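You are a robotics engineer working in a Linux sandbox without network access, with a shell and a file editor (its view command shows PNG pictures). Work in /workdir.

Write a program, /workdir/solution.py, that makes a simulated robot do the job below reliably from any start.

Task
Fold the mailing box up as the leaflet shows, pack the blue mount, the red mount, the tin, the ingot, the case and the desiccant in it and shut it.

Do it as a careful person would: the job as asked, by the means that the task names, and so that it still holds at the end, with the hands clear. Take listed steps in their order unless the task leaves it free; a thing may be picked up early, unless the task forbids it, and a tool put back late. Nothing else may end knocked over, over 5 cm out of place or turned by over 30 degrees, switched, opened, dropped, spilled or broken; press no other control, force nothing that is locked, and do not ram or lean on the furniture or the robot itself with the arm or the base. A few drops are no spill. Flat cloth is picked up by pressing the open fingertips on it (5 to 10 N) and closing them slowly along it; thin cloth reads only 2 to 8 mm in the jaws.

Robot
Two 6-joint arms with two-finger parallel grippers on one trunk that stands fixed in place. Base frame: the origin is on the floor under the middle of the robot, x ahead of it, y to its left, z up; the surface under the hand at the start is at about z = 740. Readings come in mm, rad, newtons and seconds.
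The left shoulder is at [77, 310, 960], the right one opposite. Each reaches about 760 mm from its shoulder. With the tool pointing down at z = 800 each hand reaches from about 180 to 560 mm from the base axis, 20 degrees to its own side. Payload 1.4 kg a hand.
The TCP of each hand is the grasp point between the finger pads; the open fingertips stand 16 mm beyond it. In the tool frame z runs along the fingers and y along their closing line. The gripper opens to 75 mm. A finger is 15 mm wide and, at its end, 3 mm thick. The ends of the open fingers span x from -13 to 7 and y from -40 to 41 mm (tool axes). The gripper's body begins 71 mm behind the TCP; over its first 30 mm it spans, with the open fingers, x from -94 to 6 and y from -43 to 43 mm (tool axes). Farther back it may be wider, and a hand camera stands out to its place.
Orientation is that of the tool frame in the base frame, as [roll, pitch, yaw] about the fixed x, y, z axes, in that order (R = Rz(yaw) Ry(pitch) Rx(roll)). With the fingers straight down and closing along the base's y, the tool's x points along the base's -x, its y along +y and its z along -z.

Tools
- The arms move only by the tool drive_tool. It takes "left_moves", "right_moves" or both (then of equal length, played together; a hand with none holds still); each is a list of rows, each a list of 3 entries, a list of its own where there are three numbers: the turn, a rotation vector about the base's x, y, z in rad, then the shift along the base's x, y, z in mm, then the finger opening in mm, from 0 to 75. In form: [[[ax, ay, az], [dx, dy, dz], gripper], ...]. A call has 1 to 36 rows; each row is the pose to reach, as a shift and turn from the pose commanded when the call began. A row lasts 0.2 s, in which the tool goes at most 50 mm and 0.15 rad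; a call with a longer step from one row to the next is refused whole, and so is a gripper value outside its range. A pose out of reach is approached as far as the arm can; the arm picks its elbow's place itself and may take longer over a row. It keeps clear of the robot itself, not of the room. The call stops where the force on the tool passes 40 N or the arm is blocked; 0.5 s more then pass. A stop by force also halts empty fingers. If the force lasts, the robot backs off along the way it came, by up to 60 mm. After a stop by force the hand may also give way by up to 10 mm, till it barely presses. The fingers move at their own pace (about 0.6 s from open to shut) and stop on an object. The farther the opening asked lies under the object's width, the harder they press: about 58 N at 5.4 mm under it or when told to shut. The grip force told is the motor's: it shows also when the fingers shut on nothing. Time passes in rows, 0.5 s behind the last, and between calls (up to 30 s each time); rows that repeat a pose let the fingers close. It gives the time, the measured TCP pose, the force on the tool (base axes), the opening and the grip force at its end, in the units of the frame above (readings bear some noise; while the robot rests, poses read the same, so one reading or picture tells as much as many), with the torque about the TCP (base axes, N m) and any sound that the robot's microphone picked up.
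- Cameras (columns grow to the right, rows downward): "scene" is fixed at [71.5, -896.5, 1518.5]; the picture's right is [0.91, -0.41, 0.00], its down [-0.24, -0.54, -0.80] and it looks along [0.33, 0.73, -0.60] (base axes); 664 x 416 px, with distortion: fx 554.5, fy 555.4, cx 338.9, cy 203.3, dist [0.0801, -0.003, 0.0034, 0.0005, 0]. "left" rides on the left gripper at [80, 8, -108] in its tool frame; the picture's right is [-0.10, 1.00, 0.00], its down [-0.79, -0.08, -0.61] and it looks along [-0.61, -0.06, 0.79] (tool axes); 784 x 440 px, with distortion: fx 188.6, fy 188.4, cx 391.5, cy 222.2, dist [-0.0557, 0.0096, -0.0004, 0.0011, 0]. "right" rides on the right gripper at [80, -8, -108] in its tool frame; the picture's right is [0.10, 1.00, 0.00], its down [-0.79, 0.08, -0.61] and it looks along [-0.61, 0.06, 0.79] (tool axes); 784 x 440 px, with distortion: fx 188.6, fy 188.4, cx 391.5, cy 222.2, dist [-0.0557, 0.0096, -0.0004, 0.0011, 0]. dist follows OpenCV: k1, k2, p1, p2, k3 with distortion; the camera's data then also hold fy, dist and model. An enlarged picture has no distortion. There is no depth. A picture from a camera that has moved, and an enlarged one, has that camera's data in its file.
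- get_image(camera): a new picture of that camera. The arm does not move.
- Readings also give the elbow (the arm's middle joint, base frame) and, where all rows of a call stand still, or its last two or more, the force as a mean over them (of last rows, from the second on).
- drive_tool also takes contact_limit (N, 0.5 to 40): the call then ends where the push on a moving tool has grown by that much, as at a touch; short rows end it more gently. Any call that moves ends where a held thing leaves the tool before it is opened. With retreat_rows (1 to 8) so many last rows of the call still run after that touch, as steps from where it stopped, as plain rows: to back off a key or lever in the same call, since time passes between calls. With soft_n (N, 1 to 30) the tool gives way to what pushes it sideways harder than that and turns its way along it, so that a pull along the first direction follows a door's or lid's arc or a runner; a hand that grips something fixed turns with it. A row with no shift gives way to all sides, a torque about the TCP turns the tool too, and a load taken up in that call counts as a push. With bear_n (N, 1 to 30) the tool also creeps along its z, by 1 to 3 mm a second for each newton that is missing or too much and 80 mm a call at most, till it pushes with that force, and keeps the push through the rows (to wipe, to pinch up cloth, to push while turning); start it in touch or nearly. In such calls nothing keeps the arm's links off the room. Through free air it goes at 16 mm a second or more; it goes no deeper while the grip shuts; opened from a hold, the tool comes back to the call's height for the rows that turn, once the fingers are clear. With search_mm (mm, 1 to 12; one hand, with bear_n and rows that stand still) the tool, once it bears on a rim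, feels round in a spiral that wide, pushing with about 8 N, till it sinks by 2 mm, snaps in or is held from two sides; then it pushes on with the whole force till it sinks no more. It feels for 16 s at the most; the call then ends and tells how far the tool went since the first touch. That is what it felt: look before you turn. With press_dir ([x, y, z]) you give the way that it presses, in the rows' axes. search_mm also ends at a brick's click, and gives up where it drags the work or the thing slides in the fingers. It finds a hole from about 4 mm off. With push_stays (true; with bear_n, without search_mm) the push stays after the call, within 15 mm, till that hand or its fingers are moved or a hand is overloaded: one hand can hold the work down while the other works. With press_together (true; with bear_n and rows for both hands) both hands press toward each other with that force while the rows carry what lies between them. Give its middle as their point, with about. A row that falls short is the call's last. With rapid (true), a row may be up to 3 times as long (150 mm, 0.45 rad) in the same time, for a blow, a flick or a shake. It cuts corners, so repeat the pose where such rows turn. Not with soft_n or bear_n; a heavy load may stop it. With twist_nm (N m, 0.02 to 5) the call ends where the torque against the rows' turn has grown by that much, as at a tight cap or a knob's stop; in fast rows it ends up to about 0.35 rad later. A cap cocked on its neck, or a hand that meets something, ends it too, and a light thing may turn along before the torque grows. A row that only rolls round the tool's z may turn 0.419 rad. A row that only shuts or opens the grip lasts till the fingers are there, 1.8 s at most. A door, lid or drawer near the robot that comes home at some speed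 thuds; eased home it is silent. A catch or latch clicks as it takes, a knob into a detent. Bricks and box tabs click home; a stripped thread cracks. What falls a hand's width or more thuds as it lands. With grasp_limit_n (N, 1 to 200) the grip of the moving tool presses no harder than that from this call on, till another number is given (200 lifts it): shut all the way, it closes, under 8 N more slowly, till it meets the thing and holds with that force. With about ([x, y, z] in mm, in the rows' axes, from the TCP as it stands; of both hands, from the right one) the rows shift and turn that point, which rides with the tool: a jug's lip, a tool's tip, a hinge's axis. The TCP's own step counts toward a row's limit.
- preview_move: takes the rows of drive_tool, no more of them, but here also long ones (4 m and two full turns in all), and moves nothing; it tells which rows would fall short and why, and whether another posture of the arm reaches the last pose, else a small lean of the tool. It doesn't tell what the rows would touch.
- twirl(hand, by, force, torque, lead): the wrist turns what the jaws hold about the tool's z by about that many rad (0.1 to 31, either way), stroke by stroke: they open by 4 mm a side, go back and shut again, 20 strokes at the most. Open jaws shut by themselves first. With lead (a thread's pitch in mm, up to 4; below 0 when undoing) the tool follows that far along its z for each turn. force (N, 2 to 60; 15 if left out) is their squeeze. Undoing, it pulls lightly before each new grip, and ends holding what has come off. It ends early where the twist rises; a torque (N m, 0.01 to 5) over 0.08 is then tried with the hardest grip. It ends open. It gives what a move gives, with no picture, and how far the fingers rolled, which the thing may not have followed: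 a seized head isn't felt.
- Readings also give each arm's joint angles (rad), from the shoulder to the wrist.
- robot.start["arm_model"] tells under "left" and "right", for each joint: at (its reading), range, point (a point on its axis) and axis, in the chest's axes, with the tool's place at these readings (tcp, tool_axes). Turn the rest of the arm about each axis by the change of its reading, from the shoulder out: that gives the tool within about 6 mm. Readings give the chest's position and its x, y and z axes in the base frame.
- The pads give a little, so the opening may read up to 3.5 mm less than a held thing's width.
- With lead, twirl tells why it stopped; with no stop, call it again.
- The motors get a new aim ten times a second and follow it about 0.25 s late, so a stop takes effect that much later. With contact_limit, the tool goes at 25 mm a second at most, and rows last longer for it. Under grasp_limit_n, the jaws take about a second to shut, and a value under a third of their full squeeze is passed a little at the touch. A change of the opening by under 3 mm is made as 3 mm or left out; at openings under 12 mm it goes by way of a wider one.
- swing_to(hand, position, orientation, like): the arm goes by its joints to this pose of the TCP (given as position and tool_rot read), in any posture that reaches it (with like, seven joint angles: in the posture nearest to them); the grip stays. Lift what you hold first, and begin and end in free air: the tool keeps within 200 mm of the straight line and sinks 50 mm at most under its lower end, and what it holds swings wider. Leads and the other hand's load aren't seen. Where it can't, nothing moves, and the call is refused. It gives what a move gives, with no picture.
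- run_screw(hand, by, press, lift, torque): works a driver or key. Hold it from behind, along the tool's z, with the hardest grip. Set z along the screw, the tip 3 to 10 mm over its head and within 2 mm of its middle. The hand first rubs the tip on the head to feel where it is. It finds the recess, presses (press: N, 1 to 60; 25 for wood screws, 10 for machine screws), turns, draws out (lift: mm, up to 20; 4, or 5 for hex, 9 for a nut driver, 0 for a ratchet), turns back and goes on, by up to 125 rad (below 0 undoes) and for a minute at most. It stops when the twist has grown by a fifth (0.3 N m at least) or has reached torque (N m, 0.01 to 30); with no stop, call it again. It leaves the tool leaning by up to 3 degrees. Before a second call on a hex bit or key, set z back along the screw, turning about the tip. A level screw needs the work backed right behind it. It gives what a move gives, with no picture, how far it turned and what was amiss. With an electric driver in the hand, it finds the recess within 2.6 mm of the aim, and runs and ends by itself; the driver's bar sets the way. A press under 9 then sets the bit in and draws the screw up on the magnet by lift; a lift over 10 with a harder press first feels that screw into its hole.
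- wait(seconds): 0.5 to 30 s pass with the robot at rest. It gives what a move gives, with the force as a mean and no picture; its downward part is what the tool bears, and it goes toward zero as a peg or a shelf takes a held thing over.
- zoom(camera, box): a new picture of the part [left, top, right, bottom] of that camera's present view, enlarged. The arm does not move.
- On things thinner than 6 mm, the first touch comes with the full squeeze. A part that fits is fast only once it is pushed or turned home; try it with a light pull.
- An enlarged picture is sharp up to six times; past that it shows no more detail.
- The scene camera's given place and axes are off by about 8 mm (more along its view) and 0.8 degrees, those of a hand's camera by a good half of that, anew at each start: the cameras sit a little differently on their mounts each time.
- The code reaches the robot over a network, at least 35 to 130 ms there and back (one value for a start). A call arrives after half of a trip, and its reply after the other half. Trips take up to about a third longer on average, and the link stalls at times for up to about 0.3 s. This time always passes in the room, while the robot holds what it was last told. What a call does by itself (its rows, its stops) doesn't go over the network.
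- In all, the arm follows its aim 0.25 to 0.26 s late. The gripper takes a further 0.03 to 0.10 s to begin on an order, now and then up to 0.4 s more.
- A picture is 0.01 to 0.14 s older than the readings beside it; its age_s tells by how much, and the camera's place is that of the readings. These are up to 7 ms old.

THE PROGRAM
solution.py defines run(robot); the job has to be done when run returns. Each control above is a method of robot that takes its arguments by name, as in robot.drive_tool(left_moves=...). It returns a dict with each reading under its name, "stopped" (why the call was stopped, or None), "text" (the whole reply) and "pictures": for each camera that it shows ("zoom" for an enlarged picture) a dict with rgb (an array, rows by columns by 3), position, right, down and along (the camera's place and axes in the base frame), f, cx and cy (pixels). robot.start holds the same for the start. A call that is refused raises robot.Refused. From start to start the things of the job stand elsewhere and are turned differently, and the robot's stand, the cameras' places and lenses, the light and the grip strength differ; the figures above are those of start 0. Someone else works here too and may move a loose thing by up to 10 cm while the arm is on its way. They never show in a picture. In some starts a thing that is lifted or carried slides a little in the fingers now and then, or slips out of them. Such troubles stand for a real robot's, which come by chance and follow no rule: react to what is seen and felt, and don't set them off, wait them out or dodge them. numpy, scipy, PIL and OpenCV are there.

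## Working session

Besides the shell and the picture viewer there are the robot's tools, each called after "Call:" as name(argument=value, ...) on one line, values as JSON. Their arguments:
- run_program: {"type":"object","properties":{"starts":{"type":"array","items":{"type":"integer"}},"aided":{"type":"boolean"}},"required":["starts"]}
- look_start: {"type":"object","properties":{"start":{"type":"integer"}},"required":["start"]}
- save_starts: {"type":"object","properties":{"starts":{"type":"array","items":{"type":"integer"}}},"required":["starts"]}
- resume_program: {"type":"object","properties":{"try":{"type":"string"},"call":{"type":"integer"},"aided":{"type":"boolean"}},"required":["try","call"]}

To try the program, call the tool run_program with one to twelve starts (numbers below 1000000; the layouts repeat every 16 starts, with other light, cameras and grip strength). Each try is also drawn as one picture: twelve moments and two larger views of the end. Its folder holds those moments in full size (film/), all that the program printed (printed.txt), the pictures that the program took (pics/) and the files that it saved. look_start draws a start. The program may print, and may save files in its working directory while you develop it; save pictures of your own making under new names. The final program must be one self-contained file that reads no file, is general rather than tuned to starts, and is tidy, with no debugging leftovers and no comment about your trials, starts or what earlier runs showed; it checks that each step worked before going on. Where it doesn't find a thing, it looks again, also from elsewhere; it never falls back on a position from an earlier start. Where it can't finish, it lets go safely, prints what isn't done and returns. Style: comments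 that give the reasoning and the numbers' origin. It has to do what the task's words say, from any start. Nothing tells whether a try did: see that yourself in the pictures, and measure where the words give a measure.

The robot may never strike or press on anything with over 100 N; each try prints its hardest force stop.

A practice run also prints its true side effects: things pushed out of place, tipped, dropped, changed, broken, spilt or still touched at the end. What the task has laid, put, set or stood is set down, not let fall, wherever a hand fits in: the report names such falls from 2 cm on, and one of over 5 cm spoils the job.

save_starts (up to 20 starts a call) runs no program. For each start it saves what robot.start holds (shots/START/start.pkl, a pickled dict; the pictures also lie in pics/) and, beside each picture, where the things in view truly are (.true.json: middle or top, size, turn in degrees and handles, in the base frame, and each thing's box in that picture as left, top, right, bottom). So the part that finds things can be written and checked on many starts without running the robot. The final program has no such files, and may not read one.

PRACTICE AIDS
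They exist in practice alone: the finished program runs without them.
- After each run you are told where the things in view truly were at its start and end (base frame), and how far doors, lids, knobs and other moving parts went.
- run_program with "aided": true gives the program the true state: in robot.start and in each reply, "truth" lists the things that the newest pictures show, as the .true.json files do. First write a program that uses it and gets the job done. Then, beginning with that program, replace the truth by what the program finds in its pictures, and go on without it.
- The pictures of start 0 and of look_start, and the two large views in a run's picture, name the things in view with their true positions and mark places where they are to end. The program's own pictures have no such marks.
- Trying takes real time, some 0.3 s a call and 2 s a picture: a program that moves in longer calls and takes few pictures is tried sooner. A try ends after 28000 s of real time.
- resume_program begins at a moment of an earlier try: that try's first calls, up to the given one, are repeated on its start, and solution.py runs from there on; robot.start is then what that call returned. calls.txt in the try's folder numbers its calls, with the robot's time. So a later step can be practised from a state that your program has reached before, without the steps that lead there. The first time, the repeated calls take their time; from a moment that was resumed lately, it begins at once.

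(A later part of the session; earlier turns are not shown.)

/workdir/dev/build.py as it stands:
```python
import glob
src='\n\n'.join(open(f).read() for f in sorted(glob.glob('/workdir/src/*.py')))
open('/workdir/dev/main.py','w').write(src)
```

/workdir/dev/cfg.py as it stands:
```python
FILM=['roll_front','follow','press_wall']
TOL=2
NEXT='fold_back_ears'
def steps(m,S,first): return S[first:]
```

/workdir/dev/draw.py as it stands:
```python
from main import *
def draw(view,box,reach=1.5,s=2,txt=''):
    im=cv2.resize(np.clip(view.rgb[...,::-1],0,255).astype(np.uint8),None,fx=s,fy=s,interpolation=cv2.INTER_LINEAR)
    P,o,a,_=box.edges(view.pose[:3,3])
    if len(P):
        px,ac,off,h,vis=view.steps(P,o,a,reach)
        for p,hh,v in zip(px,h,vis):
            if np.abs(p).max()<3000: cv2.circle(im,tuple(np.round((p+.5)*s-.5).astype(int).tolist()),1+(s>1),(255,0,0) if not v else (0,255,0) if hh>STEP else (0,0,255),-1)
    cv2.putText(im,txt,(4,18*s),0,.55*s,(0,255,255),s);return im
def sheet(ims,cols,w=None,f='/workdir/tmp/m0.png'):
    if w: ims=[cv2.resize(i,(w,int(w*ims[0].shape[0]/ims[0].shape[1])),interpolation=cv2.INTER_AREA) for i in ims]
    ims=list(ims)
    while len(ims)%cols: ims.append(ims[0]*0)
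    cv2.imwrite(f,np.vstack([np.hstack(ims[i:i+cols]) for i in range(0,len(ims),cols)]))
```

```bash
cd /workdir && cat src/g_fold.py src/h_steps.py; cat dev/exp.py
```

```text
# ---------------------------------------------------------------- ways to handle card

def spring_back(top):
    """The angle that a crease keeps when it has been held at `top` for 5 s; measured."""
    return (top - 13) / 1.5


def pinch(name, along, out, slant, flip):
    """The tool on the flat blank with a panel between its fingers, which come from its free edge.

    `along` and `out` place the fingertips from the hinge's middle. `slant` turns the tool in the
    panel's plane, and `flip` (1 or -1) tells to which side the camera stands.
    """
    panel = PANELS[name]
    way = -(cos(slant) * panel.out + sin(slant) * panel.along)
    return put(pointing(way, flip * np.cross(Z, way)), panel.hinge + along * panel.along + out * panel.out)


def repeat(job, what, hinges, done, act, tries=4, **look):
    """Acts and looks till a step is done."""
    for _ in range(tries):
        if done():
            return
        try:
            act()
        except Failed:
            job.let_go()
        job.look(*hinges, **look)
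    if not done():
        raise Failed(what)


def drag(job, way):
    """Shifts the flat blank under a lightly pressed fingertip. It can't be turned like that."""
    rig, arm, start = job.rig, job.left, job.box.pose
    middle, goal = apply(start, (0, 0, CARD)), shift(*way) @ start
    leans = [put(upright(180, lean, 180), middle) for lean in (0, 10, 20, 30)]
    press = inv(start) @ next((pose for pose in leans if arm.solve(shift(0, 0, 60) @ pose)[1] < 1), leans[-1])
    job.approach(arm, shift(0, 0, 15) @ press, 0)
    rig.move(arm, [press, press], push=[None, -6 * Z], mm=6)
    pull = 2.5 * unit(way @ start[:3, :3])  # against the friction of card on wood
    rig.move(arm, inv(start) @ goal @ press, push=pull - 6 * Z, mm=12)
    rig.move(arm, shift(0, 0, 30) @ rig.where(arm), mm=15)
    job.settle(goal)


def bring(job, goal, mm, degrees):
    """Sees to it that the box is near a pose; it is carried there by a side that is up."""
    def there():
        far, angle = gap(job.box.pose, goal)
        return far < mm and np.degrees(angle) < degrees

    def act():
        if job.box.angles['near side'] > 60:
            held = grab(job, 'near side', -10, 24, 0, 1)
        elif gap(job.box.pose, goal)[0] > mm:
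            return drag(job, goal[:3, 3] - job.box.pose[:3, 3])
        else:
            held = grab(job, 'far side', 10, 24, -20, -1)
        carry(job, held, goal)
        release(job, job.left, held)

    repeat(job, 'the box could not be brought to its place', [], there, act, 5)


def carry(job, held, goal):
    """Moves the box over the table by the panel that the left hand holds at the pose `held`."""
    job.rig.move(job.left, [held, inv(job.box.pose) @ goal @ held], mm=15, rad=0.06)
    job.settle(goal)


def clamp(job, arm, poses, opening=0):
    """Shuts the fingers on a panel. Card reads about 1.4 mm, nothing reads 0."""
    job.rig.move(arm, poses, opening, rest=3)
    if arm.width < 0.5:
        raise Failed('no card is in the fingers')


def release(job, arm, pose):
    job.rig.move(arm, pose, 25, rest=1)
    job.rig.move(arm, pose @ shift(0, 0, -50))


def fork(job, name, flip):
    """Bends up a panel that lies too flat to be pinched.

    The outer finger slides over the table against the panel's edge. The inner one comes down on
    the card inside the crease, and its friction bears the squeeze. The hand then leans about
    the inner finger, and the outer one takes the edge up with it.
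    """
    rig, arm, panel = job.rig, job.left, PANELS[name]
    angle = max(job.box.angles[name], 0)
    job.forks += 1
    first, along = ((-4.2, 10), (-3.5, 0), (-5, 18))[job.forks % 3]
    first, top = (first, 22) if angle < 7 else (-1, 27)
    edge = panel.hinge + along * panel.along + panel.length * cos(angle) * panel.out - CARD / 2 * Z
    outer, inner = finger(-flip * 37.5), finger(flip * 37.5)

    def tool(lean, place, point):
        return put((folded(name, {name: 90 + lean}) @ pinch(name, 0, 0, 0, flip))[:3, :3], place, point)

    job.approach(arm, tool(-8, edge + 7 * panel.out + (15 + panel.length * sin(angle)) * Z, outer), 75)
    way = [tool(-8, edge + out * panel.out, outer) for out in (7, 7, -6)]
    rig.move(arm, way, push=[None, -3 * Z, -3 * Z - panel.out], point=outer, mm=8)
    pivot = rig.tip(arm, outer) * (1, 1, 0) - 75 * panel.out + CARD * Z
    force = -21 * Z - 7 * panel.out
    rig.move(arm, [tool(first - 1, pivot, inner), tool(first, pivot, inner)], push=[force / 5, force], point=inner,
             mm=10, rad=0.04)
    rig.grip(arm, panel.length * cos(angle) - 6, 0, grasp_limit_n=13)
    width = arm.width
    inner = finger(flip * width / 2)
    pivot += (75 - width) / 2 * panel.out
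    rig.move(arm, tool(top, pivot, inner), push=-18 * Z - 2.5 * panel.out, point=inner, rad=0.08)
    job.w = (width, arm.width, first, along)
    rig.wait(3)
    job.box.angles[name] = angle + 14
    job.w += (arm.width,)
    inner = finger(flip * arm.width / 2)
    pivot = rig.tip(arm, inner) * (1, 1, 0) + CARD * Z
    rig.move(arm, tool(top, pivot + 4 * Z, inner), [arm.width + 6], point=inner, mm=25, grasp_limit_n=200)
    rig.move(arm, [tool(top / 2, pivot + height * Z, inner) for height in (15, 60)], 75)


def scoop(job, name, along, slant, flip):
    """Pinches a half raised panel from above: the closing outer finger stands it upright.

    Gives how far from the hinge the fingertips hold it.
    """
    rig, arm, panel = job.rig, job.left, PANELS[name]
    angle, low = job.box.angles[name], 7.5 * sin(abs(slant))
    reach, rise = panel.length * cos(angle), panel.length * sin(angle) - CARD / 2
    tool = folded(name, {name: 90}) @ pinch(name, along, 0, slant, flip)

    def at(out, height):
        return shift(*(out * panel.out + (height + low - CARD / 2) * Z)) @ tool

    job.approach(arm, at(reach / 2, rise + 20), reach + 16)
    rig.move(arm, at(reach / 2, CARD), push=-2 * Z, mm=12)
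    # The hand rises as it shuts, so that the panel's edge stays at one height on the finger.
    widths = [share * reach for share in (1, 0.75, 0.5, 0.3)]
    edges = [panel.length * unit(np.array([width, rise])) for width in widths]
    way = [at(out - width / 2, height - rise + 0.5) for (out, height), width in zip(edges, widths)]
    clamp(job, arm, way + [at(8, edges[-1][1] - rise + 3.5)] * 2, widths + [0, 0])
    return rig.tip(arm)[2] - CARD / 2


def grab(job, name, along, out, slant, flip):
    """Pinches a panel that stands more or less upright; gives the tool's pose."""
    held = folded(name, {name: min(90, job.box.angles[name] + 4)}) @ pinch(name, along, out, slant, flip)
    job.approach(job.left, held @ shift(0, 0, -55), 30)
    job.rig.move(job.left, held, mm=20)
    clamp(job, job.left, held)
    return held


def stand_up(job, name, along, slant, flip, top, lean_at, end_at):
    """One move toward raising a side, a wing or the flap, as its present angle allows."""
    rig, arm, angle = job.rig, job.left, job.box.angles[name]
    if angle < 29:
        fork(job, name, flip)
        return
    if angle < 58:
        out = scoop(job, name, along, slant, flip)
    else:
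        out = PANELS[name].length - 26
        grab(job, name, along, out, slant, flip)

    def at(angle):
        return folded(name, {name: angle}) @ pinch(name, along, out, slant, flip)

    carry(job, at(90), lean_at)
    rig.move(arm, [at(a) for a in np.linspace(90, top, 5)], push=-2 * Z, rad=0.08)
    rig.wait(6)
    job.box.angles[name] = rest = spring_back(top)
    rig.move(arm, [at(a) for a in np.linspace(top, rest, 5)[1:]], push=-Z, rad=0.1)
    carry(job, at(rest), end_at)
    release(job, arm, at(rest))


def hold(job, arm, place, R, force):
    """Holds the box down with the shut fingers of one hand."""
    pose = put(R, (*place, CARD))
    job.approach(arm, shift(0, 0, 15) @ pose, 0)
    job.rig.move(arm, [pose, pose], push=[-2 * Z, -force * Z], mm=8)


def unhold(job, arm):
    job.rig.move(arm, shift(0, 0, 30) @ job.rig.where(arm), mm=20)


def turn_ear(job, side, end):
    """Pinches an ear from above and turns it inward, well past square."""
    rig, arm, name = job.rig, job.left, f'{side} {end} ear'
    s, flip = 1 if side == 'far' else -1, 1 if end == 'front' else -1
    now, stand = job.box.angles[name], min(86, job.box.angles[side + ' side'] + 4)

    def at(angle):
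        return folded(name, {side + ' side': stand, name: angle}) @ pinch(name, 5 * s, 42, 90 * s, flip)

    first = max(now, 20 if end == 'front' else 0)  # the wrist's roll does not reach a straight front ear
    over = shift(*0.7 * (apply(at(now), TIP) - apply(at(first), TIP))) @ at(first)
    job.approach(arm, shift(0, 0, 50) @ over, 36)
    rig.move(arm, over, mm=20)
    clamp(job, arm, at(first))
    rig.move(arm, [at(a) for a in np.linspace(first, 147, 9)[1:]], rad=0.13)
    rig.wait(5)
    job.box.angles[name] = rest = spring_back(147)
    rig.move(arm, [at(a) for a in np.linspace(147, rest, 4)[1:]], rad=0.13)
    release(job, arm, at(rest))


def tipped(wall, angle):
    """The box's tray, tipped up about the hinge of its front or back wall."""
    return inv(folded(wall, {wall: angle}))
# ---------------------------------------------------------------- the leaflet's steps

def lack(job):
    """The shift that the flat blank needs for the left hand to work on its far side."""
    x, y, _ = apply(job.box.pose, (120, 10, 0))
    goal = np.clip(y, 90, 330)
    reach = job.left.points[0, 0] + np.sqrt(445 ** 2 - (goal - job.left.points[0, 1]) ** 2)
    return np.array([np.clip(x, 420, min(reach, job.far - 55)) - x, goal - y, 0])


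def fold_far_side(job):
    def act():
        if job.box.angles['far side'] < 58 and np.linalg.norm(lack(job)) > 16:
            drag(job, lack(job) + 10 * unit(lack(job)))
        else:
            stand_up(job, 'far side', 20, 0, -1, 149, job.spot(370, 187), job.spot(420, 187))

    job.look()
    repeat(job, 'the far side is not up', ['far side'], lambda: job.box.angles['far side'] > 76, act, 14)


def fold_near_side(job):
    def act():
        bring(job, job.spot(420, 187), 25, 12)
        stand_up(job, 'near side', -40, 30, 1, 149, job.spot(385, 160, 27), job.spot(380, 166))

    repeat(job, 'the near side is not up', ['near side'], lambda: job.box.angles['near side'] > 76, act, 10)


def fold_front_ears(job):
    for side, u, holder in (('near', 60, upright(180, 45, -85)), ('far', -60, upright(155, 45, -100))):
        def act():
            bring(job, job.spot(380, 166), 20, 6)
            hold(job, job.right, (u, -165), holder, 8)
            turn_ear(job, side, 'front')
            unhold(job, job.right)
            job.rest(job.right)

        name = side + ' front ear'
        repeat(job, f'the {name} is not folded', [name], lambda: job.box.angles[name] > 74, act)


def crease_front_wall(job):
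    """Tips the tray over the front wall, which then stands off the table far enough for a finger."""
    def act():
        held = grab(job, 'near side', -35, 22, 32, 1)
        carry(job, held, job.spot(400, 170))
        job.rig.move(job.left, [tipped('front wall', a) @ held for a in np.linspace(0, 55, 7)], push=-2 * Z, rad=0.08)
        job.rig.wait(4)
        job.rig.move(job.left, [tipped('front wall', a) @ held for a in np.linspace(55, 0, 5)[1:]], rad=0.1)
        job.box.angles['front wall'] = spring_back(55)
        carry(job, held, job.spot(400, 135))
        release(job, job.left, held)

    repeat(job, 'the front wall is not creased', ['front wall'], lambda: job.box.angles['front wall'] > 19, act)


def astride(v, z, lean, opening, which=1):
    """The right hand with its fingers in line with v, and the leading (1) or trailing one at a place."""
    return put(turn(Y, -8) @ upright(180, lean, -90), (0, v, z), finger(which * opening / 2))


def roll_front_wall(job):
    """One finger lifts the wall, bends its end over the ears and leads that down inside.

    The other finger comes down outside the wall, so that closing them lays the two plies together.
    """
    rig, arm, lead = job.rig, job.right, finger(18)

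    def follow(way, mm):  # v, z, lean, opening, and the push along v and z
        rig.move(arm, [astride(*row[:4]) for row in way], [row[3] for row in way],
                 [np.array([0, *row[4:]]) for row in way], lead, mm=mm, rad=0.05, rest=2)

    job.approach(arm, astride(-210, 22, 30, 4), 4)
    follow([(-160, 26, 30, 4, 1, 0), (-135, 50, 25, 20, 2, 0), (-105, 68, 15, 36, 3, 0), (-92, 73, 8, 36, 3, 0)], 10)
    for angle, reach in ((15, 26), (30, 27), (50, 28), (70, 30), (90, 33)):  # round the wall's top
        c, s = cos(angle), sin(angle)
        follow([(-86.6 + reach * s - 4 * c, 49.6 + reach * c + 1.5 * s, 5, 36, 7 * c, -7 * s)], 6)
    for v, z, opening, *push in ((-55, 50, 38, -2.5, -7), (-54, 45, 38, -2, -11), (-55, 38, 35, -1, -14),
                                 (-58, 28, 31, 0, -14), (-62, 18, 27, 0, -10)):
        follow([(v, z, 0, opening, *push)], 6)
        if rig.tip(arm, lead)[2] < 15:
            break
    rig.move(arm, astride(-83, 6, 0, 0), [8], -6 * Z, mm=3, rest=3)
    rig.grip(arm, 25)
    rig.move(arm, astride(-83, 80, 0, 0))


def press_wall_top(job):
    """Presses the inner wall's tabs into the floor's slots."""
    rig, arm, top = job.rig, job.right, put(upright(270, 8, -130), (0, -82, 52))
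    job.approach(arm, shift(0, 0, 10) @ top, 50)
    rig.move(arm, [top] * 3, push=[-3 * Z, -10 * Z, -20 * Z], mm=8, rest=2)
    rig.move(arm, [top, shift(0, 0, 35) @ top], push=[-2 * Z, None])


def fold_front_wall(job):
    def act():
        bring(job, job.spot(400, 135), 20, 6)
        hold(job, job.left, (0, 50), upright(175, 33, 90), 18)
        roll_front_wall(job)
        unhold(job, job.left)
        job.rest(job.left)
        job.box.angles.update({'front wall': 90, 'wall top': 82, 'inner wall': 98})
        press_wall_top(job)
        job.rest(job.right)

    job.rig.heard = ''
    repeat(job, 'the front wall has not clicked home', ['front wall'],
           lambda: 'click' in job.rig.heard and job.box.angles['front wall'] > 80, act, 1)
"""dev harness: logs, checkpoints, truth comparison"""
import sys,os,glob,pickle,time,traceback,inspect
import main
from main import *
from draw import draw
np.set_printoptions(precision=1,suppress=True,linewidth=200)
import cfg
LOG=open('log.txt','w');FULL=open('full.txt','w');N=[0];T={};NOW={};TM=[0]
def say(*a): print(f'[{N[0]} {TM[0]:.0f}s]',*a,file=LOG,flush=True)
main.say=say
def who():
    f=sys._getframe(2);o=[]
    while f and len(o)<2:
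        if f.f_code.co_filename.endswith('main.py') and f.f_code.co_name not in('call','play','move','swing','grip','steer','view','wait','travel','approach','rise','clamp','<listcomp>'): o.append(f.f_code.co_name+(f':{f.f_lineno}' if not o else ''))
        f=f.f_back
    return '<'.join(o)
TRUE={n:'mailing box '+n.replace('near','left').replace('far','right').replace('wing','lid wing').replace('flap','lid flap') for n in HINGES}
_call=Rig.call
def call(s,name,**k):
    r=_call(s,name,**k);print(N[0]+1,name,np.round(s.left.command[:3,3],1),np.round(s.right.command[:3,3],1),np.degrees(s.left.aim+s.left.bias),r['text'] if name!='get_image' else '',file=FULL,flush=True);N[0]+=1;TM[0]=r.get('t',TM[0])
    if 'truth' in r and r.get('pictures'):
        for t in r['truth']: T[t['name']]=t;NOW[t['name']]=t
    if name=='drive_tool':
        a=s.left if 'left_moves' in k else s.right
        ex=[l for l in r['text'].split('\n') if not l.startswith(('t:','left_','right_','chest','left joints','right joints'))]
        say('   ',who(),a.name[0],'tip',s.tip(a),'lag',s.tip(a)-apply(inv(s.frame)@a.pose(a.aim),TIP),'o',a.width,'F',r[a.name+'_contact_force'],'m',round(a.margin(a.joints)),r['stopped'] or '',*[e[:200] for e in ex])
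        if cfg.FILM and any(w in who() for w in cfg.FILM): film(s)
    return r
Rig.call=call
SC={}
def film(s,p=(0,0,20),w=110):
    if not SC: return
    v=SC['v'];c=v.project(apply(s.frame,p)[None])[0][0];c=np.clip(c,[w,w*.62],[663-w,415-w*.62])
    r=s.robot.zoom(camera='scene',box=[int(x) for x in(c[0]-w,c[1]-w*.62,c[0]+w,c[1]+w*.62)]);N[0]+=1
    t={t['name']:t for t in r.get('truth',[])};b=t.get('mailing box',{})
    say('      film',{n:t[m]['now'] for n,m in TRUE.items() if m in t and abs(t[m]['now'])>1},b.get('centre'),b.get('yaw'))
_track=main.track
def track(views,box,hinges):
    d=pickle.dumps(([(v.picture,v.pose) for v in views],box.pose,dict(box.angles),hinges,dict(NOW)))
    t0=time.process_time();p0=box.place;ok=_track(views,box,hinges);b=NOW.get('mailing box')
    err={n:(round(box.angles[n]),NOW[m]['now']) for n,m in TRUE.items() if m in NOW and (n in hinges or abs(box.angles[n]-NOW[m]['now'])>3)}
    e=box.place-[*b['centre'][:2],b['yaw']] if b else np.zeros(3)
    say('LOOK',who(),ok,box.place,'moved',box.place-p0,'err',e,'ev',np.array(evidence(views,box)),err or {n:round(box.angles[n]) for n in hinges},f'{time.process_time()-t0:.1f}s')
    os.makedirs('looks',exist_ok=True);open(f'looks/{N[0]:04d}.pkl','wb').write(d);NOW.clear()
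    return ok
main.track=track
_vi=View.__init__
def vi(s,p,pose): _vi(s,p,pose);s.picture=p
View.__init__=vi
def wrapf(name,after):
    f=getattr(main,name)
    def g(*a,**k):
        r=f(*a,**k);after(r,*a,**k);return r
    setattr(main,name,g)
wrapf('fit_arm',lambda r,arm,box,s,d,n,f=None: f is not None and say('FIT',arm.name,r,arm.errors,box.place))
wrapf('measure_room',lambda r,job,v: say('ROOM',job.near,job.far,job.leaflet_end,job.offset))
def itemerr(job): return [(i.name[:4],i.pose[:2,3]-T[i.name]['centre'][:2] if i.name in T else i.pose[:2,3],*([] if i.round or i.name not in T else [round(wrap(heading(i.pose[:3,0])-T[i.name]['yaw'],180))])) for i in job.items if i.pose is not None]
wrapf('survey',lambda r,job: say('SURVEY',*itemerr(job)))
wrapf('spy',lambda r,job,item,t: say('SPY',r,[e for e in itemerr(job) if e[0]==item.name[:4]]))
wrapf('transfer',lambda r,job,item,g: say('TRANSFER',item.name,r,item.pose[:3,3]))
_lg=Job.let_go
def lg(s): say('LETGO',str(sys.exc_info()[1]).replace('the left hand stopped: stopped in','').replace('the right hand stopped: stopped in','')[:70],*[f.name+':'+str(f.lineno) for f in traceback.extract_tb(sys.exc_info()[2])][1:-2]);film(s.rig);_lg(s)
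Job.let_go=lg
wrapf('fork',lambda r,job,n,*a: say('FORK',n,job.w,round(job.box.angles[n])))
def key(r): return f"{r['t']:.1f}_{r['left_position'][0]:.0f}_{r['right_position'][1]:.0f}"
def run(robot):
    first=0
    if robot.start['t']==0:
        job=Job(robot);p=robot.start['pictures']['scene'];SC['v']=View(p,camera_pose(p));SC['v'].picture=None
    else:
        c=[pickle.load(open(f,'rb')) for f in glob.glob('/workdir/runs/*/ck_*.pkl') if abs(float(f.split('_')[-1][:-4])-robot.start['t'])<cfg.TOL]
        d=min(c,key=lambda d:np.abs(d[0].left.reading[:3,3]-robot.start['left_position']).sum()+np.abs(d[0].right.reading[:3,3]-robot.start['right_position']).sum()+abs(d[5]-robot.start['t']))
        job,name,N[0],sc,t,TM[0]=d;SC.update(sc);T.update(t);job.rig.robot=robot;first=[s.__name__ for s in STEPS].index(name) if name!='end' else len(STEPS)
        for it,new in zip(job.items,make_items()): it.slot=new.slot
    steps=cfg.steps(main,STEPS,first)
    try:
        for i,step in enumerate(steps+[None]):
            name=step.__name__ if step else (STEPS[STEPS.index(steps[-1])+1].__name__ if steps[-1] in STEPS[:-1] else cfg.NEXT)
            job.rig.robot=None;pickle.dump((job,name,N[0],SC,T,TM[0]),open(f'ck_{name}_{N[0]}_{TM[0]:.1f}.pkl','wb'));job.rig.robot=robot
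            say('STEP',name,f'cpu {time.process_time():.0f}')
            if step: step(job)
        say('DONE')
    except Exception as e:
        say('FAILED',repr(e),*traceback.format_tb(e.__traceback__)[-4:] if not isinstance(e,Failed) else [f.name+':'+str(f.lineno) for f in traceback.extract_tb(e.__traceback__)]);film(job.rig)
```

```bash
cd /workdir && cat dev/steps.py dev/prim.py; cat dev/lg.sh dev/mv.sh dev/ed.py dev/mont.py; python3 dev/build.py
```

```text
from prim import *
def park(g,h):
    s=1 if h=='left' else -1
    M=g.real(h);up=M.copy();up[2,3]=max(M[2,3],900)
    g.go(**{h:[g.aim(h,up),T(ori(180),[330,s*330,950])]})
def relean(g,n,along,out,slant,flip,top,before=None,after=None,wait=6,h='left'):
    p=edge(n)[0];a0=min(90,g.st['ang'][n]+4);grab(g,h,n,along,out,slant,flip)
    at=lambda a,d=0:frame(n,{n:a})@pinch(n,along,out+d,slant,flip)
    if before is not None: carry(g,h,at(a0),before)
    g.mv(h,[at(a) for a in np.linspace(a0,top,5)],F=[0,0,-2],rad=.08);g.wait(wait);g.rep(h);g.look(p,60,'leaned')
    rest=(top-13)/1.5
    g.mv(h,[at(a) for a in np.linspace(top,rest,5)[1:]],F=[0,0,-1],rad=.1)
    if after is not None: carry(g,h,at(rest),after)
    g.mv(h,at(rest),o=25,hold=1);g.mv(h,at(rest,60));g.look(p,60,'released');g.setB()
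def front_ears(g):
    for sd,u,R in (('near',60,ori(180,45,-85)),('far',-60,ori(155,45,-100))):
        hold(g,'right',u,-165,R);ear(g,'left',sd,'front',147);unhold(g)
def front_tilt(g):
    h='left';at=grab(g,h,'near side',-35,22,32,1);carry(g,h,at(),Bof(400,170));tilt(g,h,at,-1,55);carry(g,h,at(),Bof(400,135))
    g.mv(h,at(),o=25,hold=1);g.mv(h,at(60));g.look((0,-60,20),110,'released');g.setB()
def prefold(g,h='right',flip=1,sl=-14):
    at=lambda w,f,d=0:frame('inner wall',{'front wall':w,'inner wall':f})@pinch('inner wall',0,18+d,sl,flip)
    L=lambda tag:g.look((0,-110,30),70,tag)
    if at(24,20)[0,0]>0: flip=-flip
    g.mv(h,at(24,20,70),o=32);g.mv(h,at(24,20),mm=20);g.mv(h,at(24,20),o=0,hold=3);g.rep(h)
    g.mv(h,[at(w,f) for w,f in ((12,40),(3,60),(0,85),(0,108))],F=[[0,0,-2],[0,0,-4],[0,0,-5],[0,0,-5]],rad=.1);g.wait(4);L('folded')
    g.mv(h,[at(25,70),at(50,52)],rad=.1);g.wait(3);L('raised')
    g.mv(h,at(26,60));g.mv(h,at(26,60),o=24,hold=1);g.mv(h,at(26,60,50));L('released')
def rollover(g,h='right'):
    L=lambda tag:g.look((0,-90,40),70,tag)
    S=rod([0,1,0],rad(-8));trail=lambda o:TIP+[0,-o/2,0]
    def P(v,z,l,o): return put(S@ori(180,l,-90),[0,v,z],trail(o))
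    g.mv(h,T(p=[0,-70,40])@g.inbox(h),o=42);g.mv(h,[P(-215,70,48,42),P(-205,12,48,42)])
    W=((-160,15,48,42,1,0),(-120,27,48,42,1.5,0),(-93,36,45,42,1.5,-1),(-91,36,25,42,0,-2))
    g.mv(h,[P(*w[:4]) for w in W],F=[[0,*w[4:]] for w in W],mm=8,rad=.05);L('over')
def front_roll(g,h='right'):
    L=lambda tag:g.look((0,-90,50),70,tag)
    S=rod([0,1,0],rad(-8));lead=lambda o:TIP+[0,o/2,0]
    def P(v,z,l,o): return put(S@ori(180,l,-90),[0,v,z],lead(o))
    g.mv(h,[P(-215,90,30,4),P(-205,25,30,4)],o=4)
    W=((-160,28,30,4,1,0),(-135,50,25,20,2,0),(-105,68,15,36,3,0),(-92,73,8,36,3,0))
    g.mv(h,[P(*w[:4]) for w in W],F=[[0,*w[4:]] for w in W],o=[w[3] for w in W],pt=lead(36),mm=10,rad=.05);g.rep(h,lead(36));L('up')
    for ph,F,r in ((15,6,26),(30,7,27),(50,7,28),(70,7,30),(90,7,33)):
        c,s=np.cos(rad(ph)),np.sin(rad(ph));o=36
        g.mv(h,P(-86.6+r*s-4*c,49.6+r*c+1.5*s,5,o),F=[0,F*c,-F*s],pt=lead(o),mm=6,hold=2);g.rep(h,lead(o));L((ph,F))
    for v,z,o,fv,fz in ((-55,50,38,-2.5,-7),(-54,45,38,-2,-11),(-55,38,35,-1,-14),(-58,28,31,0,-14),(-62,18,27,0,-10)):
        g.mv(h,P(v,z,0,o),F=[0,fv,fz],pt=lead(o),o=[o],mm=6,rad=.05,hold=2);g.rep(h,lead(o),app(g.inbox(h),lead(-o)));L((v,z,o))
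        if app(g.inbox(h),lead(o))[2]<15: break
    g.mv(h,put(S@ori(180),[0,-83,6]),o=[8],F=[0,0,-6],mm=3,hold=3);g.rep(h);L('shut')
    g.go(gr=25,hold=3);g.mv(h,put(S@ori(180),[0,-83,80]))
    unhold(g,120);R=ori(270,8,-130)
    g.mv(h,put(R,[0,-83,80]),o=50);g.mv(h,put(R,[0,-82,60]))
    for F in (3,10,20): g.mv(h,put(R,[0,-82,52]),F=[0,0,-F],mm=8,hold=2)
    g.mv(h,put(R,[0,-82,52]),F=[0,0,-2]);g.mv(h,put(R,[0,-82,90]));L('off')
FW=put(rod([0,1,0],rad(-8))@ori(180),[0,-83.3,22])
def grip_front(g,h='right'):
    g.mv(h,T(p=[0,0,60])@FW,o=35);g.mv(h,FW,mm=20);g.mv(h,FW,o=0,hold=3);g.mv(h,FW,F=[0,0,-5]);g.rep(h)
def free_front(g,h='right'):
    g.mv(h,FW);g.mv(h,FW,o=35,hold=2);g.mv(h,T(p=[0,0,60])@FW)
def stopper(g,h='right'):
    R=ori(270,45,-95);g.mv(h,put(R,[0,-125,70]),o=70);g.mv(h,put(R,[0,-115,18]));g.mv(h,put(R,[0,-94.5,18]),mm=8);g.rep(h)
def unstop(g,h='right'):
    R=ori(270,45,-95);g.mv(h,[put(R,[0,-120,25]),put(ori(230,20,-90),[-20,-300,140])])
def back_tilt(g,h='left'):
    g.mv(h,put(ori(150),[50,50,130]));at=grab(g,h,'far side',45,24,-24,-1);tilt(g,h,at,1,84,back=47)
    g.mv(h,tiltT(1,47)@at(),o=25,hold=1);g.mv(h,tiltT(1,47)@at(60));g.look((0,100,60),130,'released');g.setB()
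def raise_flat(g,n,flip,along,L,h='left',sl=0):
    for k in range(4):
        th=g.st['ang'].get(n,0)
        if th>=22: break
        fork(g,h,n,flip,along,30,L=L,th=max(th,0))
    vpinch(g,h,n,flip,along,g.st['ang'][n],L,sl)
def Lof(x,y,yaw=0): return Bof(x,y,yaw)@T(p=[0,-215,0])
def lidlean(g,h,name,flip,along,top,wait=6,before=None,after=None,sl=0,back=27):
    p,e,t=edge(name);r=app(g.inbox(h),TIP)[2]-1.5
    at=lambda a,r=r,b=0:frame(name,{name:a,'back wall':b})@pinch(name,along,r,sl,flip)
    if before is not None: carry(g,h,at(90),before)
    g.mv(h,[at(a) for a in np.linspace(90,top,5)],F=[0,0,-2],rad=.08);g.wait(wait);g.rep(h);g.look(p,60,'leaned')
    rest=(top-13)/1.5
    g.mv(h,[at(a) for a in np.linspace(top,rest,5)[1:]],F=[0,0,-1],rad=.1)
    if after is not None: carry(g,h,at(rest),after)
    g.mv(h,[at(rest,b=b) for b in np.linspace(0,back,4)],rad=.08)
    g.mv(h,at(rest,b=back),o=25,hold=1);g.mv(h,at(rest,70,back));g.look(p,130,'released');g.setB()
SIZE={'blue mount':(40,40,18),'red mount':(40,40,18),'tin':(48,48,20),'ingot':(50,28,17),'case':(56,36,19),'desiccant':(38,38,22)}
def hand_at(h,p,az):
    """tool with x toward az (world), leaning toward its base as far as the reach asks"""
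    b=np.array([60,300 if h=='left' else -300]);d=b-p[:2];l=np.clip((np.linalg.norm(d)-440)/5.5,0,45)
    return T(ori(az,l,np.degrees(np.arctan2(d[1],d[0]))),p)
def pack1(g,n,u,v,h='right'):
    t=g.truth[n];c=np.array(t['centre'],float);c[2]=740+20;L,W,Hh=SIZE[n]
    b=np.degrees(np.arctan2(-300-c[1],60-c[0]))%360
    az=b if L==W else b+(t['yaw']-b+90)%180-90
    M=hand_at(h,c,az);M=M@T(p=[0,0,0]);up=T(p=[0,0,100])
    g.go(**{h:g.aim(h,up@M)},gr=min(75,W+24));g.go(**{h:g.aim(h,M)},mm=20);g.go(gr=0,hold=4,grasp_limit_n=25);g.rep(h)
    g.go(**{h:g.aim(h,up@M)},mm=25)
    d=app(g.B,[u,v,23]);yaw=np.degrees(np.arctan2(g.B[1,0],g.B[0,0]))
    want=yaw+(270 if abs(az-b)>45 else 180)
    N=T(rod([0,0,1],rad((np.degrees(np.arctan2(-300-d[1],60-d[0]))-b))),d)@T(M[:3,:3]) if L!=W else hand_at(h,d,np.degrees(np.arctan2(-300-d[1],60-d[0])))
    g.go(**{h:g.aim(h,up@N)});g.go(**{h:g.aim(h,N)},mm=15);g.go(gr=W+10,hold=3);g.go(**{h:g.aim(h,up@N)},mm=25);g.look((0,0,20),130,n)
def lidang(A): return {'back wall':min(A,90),'lid':max(0,A-90)}
def lidpush(A,o=60,back=14,bw=90,dn=0):
    a={'back wall':min(A,bw),'lid':max(0,A-bw)};p=app(frame('lid',a),[0,297.6-back,dn])
    l=np.interp(A,[30,90,120,180],[35,20,15,0])
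    return put(rod([0,1,0],rad(-15))@ori(180,l,90),p,TIP+[0,o/2,0])
def lidpress(A,o=0,back=40):
    return put(rod([0,1,0],rad(-15))@ori(180,30,90),app(frame('lid',lidang(A)),[0,297.6-back,0]),TIP+[0,o/2,0])
def flapat(al,ga,r=26,o=26,lean=62,bw=88):
    F=frame('flap',{'back wall':bw,'lid':180-al-bw,'flap':ga});pt=TIP+[0,o/2+3,0]
    return put(ori(180,lean,-90),app(F,[0,297.6+r,0]),pt),F[:3,2],pt
def servo(g,n=1,gain=1,mm=6,**W):
    for _ in range(n):
        C={}
        for h,P in W.items():
            M=g.aim(h,g.B@P);A=g.at(h);C[h]=lerp(A,M,gain)@inv(A)@g.cmd[h]
        g.go(**C,mm=mm,rad=.05)
def flapat(al,ga,r=26,o=56,lean=30,bw=87):
    F=frame('flap',{'back wall':bw,'lid':180-al-bw,'flap':ga});pt=TIP+[0,-o/2,0]
    return put(rod([0,1,0],rad(-8))@ori(180,lean,-90),app(F,[0,297.6+r,0]),pt),F[:3,2],pt
from rig import *
from box import *
from c7 import true,KP,jac,ori
from cam import proj
rad=np.radians
def app(M,P): return np.asarray(P,float)@M[:3,:3].T+M[:3,3]
TIP=np.array([-1,0,16.])
def put(R,p,pt=TIP): return T(R,p)@T(p=-np.asarray(pt,float))
class G(Rig):
    def __init__(s,robot,frm=None):
        super().__init__(robot,frm)
        if not frm:
            s.st['sc']={k:v for k,v in robot.start['pictures']['scene'].items() if k!='rgb'};s.st['ang']={};s.setB()
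    @property
    def B(s): return s.st['B']
    def setB(s):
        t=s.truth['mailing box'];s.st['B']=T(rod([0,0,1],rad(t['yaw'])),[*t['centre'][:2],740])@T(p=[0,-86.6*(1-np.sqrt(1-min(1,max(0,t['centre'][2]-741.5)/86.6)**2)),0]);s.keep()
    def real(s,h): return true(s,h,s.at(h),s.q(h))
    def aim(s,h,Gw,F=None,pt=TIP,q=None):
        k=s.kin[h];M=Gw;q=s.q(h) if q is None else q
        for _ in range(3):
            q,e=k.ik(M,q);M=M@inv(true(s,h,M,q))@Gw
        if e>1: s.say('UNREACH',h,app(inv(s.B)@Gw,TIP),round(e),np.degrees(q))
        if F is not None: M=k.fk(q+jac(k,q,pt).T@F/KP)@inv(k.fk(q))@M
        return M
    def mv(s,h,P,F=None,pt=TIP,o=None,**kw):
        """P: pose(s) in the box frame, F in the box frame"""
        P=P if isinstance(P,list) else [P]
        Fs=F if isinstance(F,list) and np.ndim(F)==2 else [F]*len(P)
        W=[s.aim(h,s.B@p,None if f is None else s.B[:3,:3]@np.asarray(f,float),pt) for p,f in zip(P,Fs)]
        return s.go(**{h:W,'g'+h[0]:o},**kw)
    def inbox(s,h): return inv(s.B)@s.real(h)
    def rep(s,h,pt=TIP,*a): s.say('    tip',h,app(s.inbox(h),pt),'o',s.r[h+'_opening'],'grip',s.r[h+'_grip_force'],*a)
    def wait(s,t): return s.call('wait',seconds=t)
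    def look(s,p=(0,0,20),w=90,tag=''):
        c=proj(s.st['sc'],app(s.B,p));c=np.clip(c,[w,w*.62],[663-w,415-w*.62]);s.zoom('scene',[c[0]-w,c[1]-w*.62,c[0]+w,c[1]+w*.62])
        old=dict(s.st['ang']);now={n:s.now[t]['now'] for n,t in TRUE.items() if t in s.now};s.st['ang'].update(now);s.keep()
        b=s.truth['mailing box'];s.say('   ',tag,{k:v for k,v in now.items() if abs(v-old.get(k,0))>1},[int(c) for c in b['centre']],b['yaw'])
def edge(name):
    _,p,e,_=PAN[name];e=np.array([*e,0.]);return np.array([*p,0.]),e,np.abs(np.cross(e,Z))
def leanR(name,phi,flip,sl=0): return (frame(name,{name:90+phi})@pinch(name,0,0,sl,flip))[:3,:3]
def fork(g,h,name,flip,along,top,P=24,sq=10,lean=4,L=48.5,gap=5,th=0,hold=10):
    """one cycle; th: the angle the panel has now"""
    p,e,t=edge(name);R0=leanR(name,-lean,flip);sg=np.sign(R0[:,1]@e)
    inner=lambda o:TIP+[0,-sg*o/2,0]
    piv=p+t*along+e*(L*np.cos(rad(th))+gap-75)+[0,0,3];o=75
    g.mv(h,put(R0,piv+[0,0,25+L*np.sin(rad(th))],inner(o)),o=o)
    g.mv(h,put(R0,piv,inner(o)),F=[0,0,-2],pt=inner(o),mm=12)
    g.mv(h,put(R0,piv,inner(o)),F=[0,0,-P],pt=inner(o),mm=10,rad=.03);g.rep(h,inner(o),app(g.inbox(h),inner(-o)))
    w=99
    for k in range(5):
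        w0=w;r=g.go(**{h:g.cmd[h],'g'+h[0]:0},hold=8 if k==0 else 0,grasp_limit_n=sq);w=r[h+'_opening'];g.rep(h,inner(w),app(g.inbox(h),inner(-w)))
        if w0-w<1: break
    piv=piv+e*(75-w)/2
    r=g.mv(h,[put(leanR(name,f,flip),piv,inner(w)) for f in np.linspace(-lean,top,5)[1:]],F=[0,0,-P],pt=inner(w),hold=hold,rad=.08);w=r[h+'_opening'];g.rep(h,inner(w),app(g.inbox(h),inner(-w)))
    g.look(p+e*24,60,f'{top}')
    g.mv(h,put(leanR(name,top,flip),piv,inner(w)),F=[0,0,-3],pt=inner(w),o=75,hold=2,grasp_limit_n=200)
    g.mv(h,put(leanR(name,top/2,flip),piv+[0,0,50],inner(w)));g.look(p+e*24,60,'released');g.setB()
def vpinch(g,h,name,flip,along,th,L=48.5,sl=0):
    p,e,t=edge(name);R=leanR(name,0,flip,sl);c=L*np.cos(rad(th));o=c+16;at=lambda u,z:put(R,p+t*along+e*u+[0,0,z])
    g.mv(h,at(c/2,L*np.sin(rad(th))+20),o=o)
    g.mv(h,at(c/2,3),F=[0,0,-2],mm=12);g.rep(h)
    s0=L*np.sin(rad(th))-1.5
    ws=[c,c*.75,c*.5,c*.3];ths=[np.arctan2(s0,w) for w in ws]
    W=[at(L*np.cos(a)-w/2,L*np.sin(a)+1.5-s0-1) for a,w in zip(ths,ws)];zz=W[-1][2,3]
    last=at(8,L*np.sin(ths[-1])+1.5-s0+2)
    g.mv(h,W+[last,last,last],o=[o]+ws+[0,0],hold=3);g.rep(h);g.look(p,60,'pinched')
def Bof(x,y,yaw=0): return T(rod([0,0,1],rad(yaw)),[x,y,740])
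def carry(g,h,P,B):
    """P: the pinch in the box frame"""
    B0=g.B;g.go(**{h:[g.aim(h,lerp(B0,B,t)@P) for t in (.25,.5,.75,1)]},mm=15,rad=.06);g.st['B']=B;g.keep()
def lean(g,h,name,flip,along,top,wait=6,before=None,after=None,sl=0,up=75):
    p,e,t=edge(name);r=app(g.inbox(h),TIP)[2]-1.5
    at=lambda a,r=r:frame(name,{name:a})@pinch(name,along,r,sl,flip)
    if before is not None: carry(g,h,at(90),before)
    g.mv(h,[at(a) for a in np.linspace(90,top,5)],F=[0,0,-2],rad=.08);g.wait(wait);g.rep(h);g.look(p,60,'leaned')
    rest=(top-13)/1.5
    g.mv(h,[at(a) for a in np.linspace(top,rest,5)[1:]],F=[0,0,-1],rad=.1)
    if after is not None: carry(g,h,at(rest),after)
    g.mv(h,at(rest),o=25,hold=1);g.mv(h,at(rest,up));g.look(p,60,'released');g.setB()
def hold(g,h,u,v,R,P=8,o=0,up=70,z=3):
    g.mv(h,put(R,[u,v,z+up]),o=o);g.mv(h,put(R,[u,v,z+12]));g.mv(h,put(R,[u,v,z]),F=[0,0,-2],mm=8);g.mv(h,put(R,[u,v,z]),F=[0,0,-P],mm=10);g.rep(h)
    g.st['hold']=(h,u,v,R,z);g.keep()
def unhold(g,up=70):
    h,u,v,R,z=g.st['hold'];g.mv(h,put(R,[u,v,z]),F=[0,0,-1]);g.mv(h,put(R,[u,v,z+up]))
def ear(g,h,sd,m,top,a0=20,wait=5):
    n=f'{sd} {m} ear';su=1 if sd=='far' else -1;flip=1 if m=='front' else -1
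    s=min(86,g.st['ang'][sd+' side']+5)
    at=lambda a,dz=0:T(p=[0,0,dz])@frame(n,{sd+' side':s,n:a})@pinch(n,su*5,42,su*90,flip)
    pre=T(p=(at(0)-at(a0))[:3,3]*.7)
    g.mv(h,pre@at(a0,70),o=36);g.mv(h,pre@at(a0),mm=20);g.rep(h)
    g.mv(h,at(a0),o=0,hold=3);g.rep(h);g.look(edge(n)[0]*[.8,1,0],60,'pinched')
    g.mv(h,[at(a) for a in np.linspace(a0,top,9)[1:]],rad=.14);g.wait(wait);g.look(edge(n)[0]*[.8,1,0],60,'turned')
    rest=(top-13)/1.5
    g.mv(h,[at(a) for a in np.linspace(top,rest,4)[1:]],rad=.14)
    g.mv(h,at(rest),o=20,hold=1);g.mv(h,at(rest,70));g.look(edge(n)[0]*[.8,1,0],60,'released');g.setB()
def tiltT(sv,a):
    R=rod([1,0,0],rad(-sv*a));p=np.array([0,sv*86.6,1.5]);return T(R,p-R@p)
def grab(g,h,n,along,out,slant,flip,o=30,a=None):
    a=min(90,g.st['ang'][n]+4) if a is None else a
    at=lambda d=0:frame(n,{n:a})@pinch(n,along,out+d,slant,flip)
    g.mv(h,at(60),o=o);g.mv(h,at(),mm=20);g.mv(h,at(),o=0,hold=3);g.rep(h);return at
def tilt(g,h,at,sv,top,wait=4,back=0):
    g.mv(h,[tiltT(sv,a)@at() for a in np.linspace(0,top,7)],F=[0,0,-2],rad=.08);g.wait(wait);g.rep(h);g.look((0,sv*60,60),110,'tilted')
    g.mv(h,[tiltT(sv,a)@at() for a in np.linspace(top,back,5)[1:]],rad=.1)
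#!/bin/bash
# lg.sh RUN [from-step] [width]
for r in /workdir/runs/$1*; do echo "== $(basename $r)"; grep -v '\]     ' $r/log.txt | sed -n "/STEP ${2:-}/,\$p" | sed 's/look:[0-9]*[a-z_<>]* //; s/np.float64//g; s/ 0\.[0-9]s$//; s/array//g; s/  */ /g' | cut -c1-${3:-190}; done
#!/bin/bash
awk -v a=$2 -v b=$3 '{n=substr($1,2)+0} n>=a&&n<=b' /workdir/runs/$1/log.txt | grep '\]     ' | sed 's/  */ /g; s/<stand_up//; s/<act//; s/stops so far.*//' | cut -c1-${4:-150}
def sub(p,*pairs):
    p='/workdir/src/'+p if '/' not in p else p
    s=open(p).read()
    for a,b in zip(pairs[::2],pairs[1::2]):
        assert s.count(a)==1,(p,a,s.count(a))
        s=s.replace(a,b)
    open(p,'w').write(s)
def cut(p,a,b,new):
    """replaces from the start of a up to the start of b (None: the end)"""
    p='/workdir/src/'+p if '/' not in p else p
    s=open(p).read();assert s.count(a)==1,(a,s.count(a));i=s.index(a);j=len(s) if b is None else s.index(b,i+1)
    open(p,'w').write(s[:i]+new+s[j:])
import cv2,numpy as np,glob,sys
run,pat,cols,w=sys.argv[1],sys.argv[2],int(sys.argv[3]),int(sys.argv[4])
f=sorted(glob.glob(f'/workdir/runs/{run}/{pat}'))
if len(sys.argv)>5: f=eval('f['+sys.argv[5]+']') if ':' in sys.argv[5] else [f[int(i)] for i in sys.argv[5].split(',')]
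h=int(w*.62);ims=[]
for n in f:
    im=cv2.imread(n);s=min(w/im.shape[1],h/im.shape[0]);im=cv2.resize(im,None,fx=s,fy=s,interpolation=cv2.INTER_AREA if s<1 else cv2.INTER_CUBIC)
    o=np.zeros((h,w,3),np.uint8);o[:im.shape[0],:im.shape[1]]=im[:h,:w];cv2.putText(o,n.split('/')[-1][:-4],(4,16),0,.55,(0,255,255),2);ims.append(o)
while len(ims)%cols: ims.append(ims[0]*0)
cv2.imwrite('/workdir/tmp/m0.png',np.vstack([np.hstack(ims[i:i+cols]) for i in range(0,len(ims),cols)]))
```

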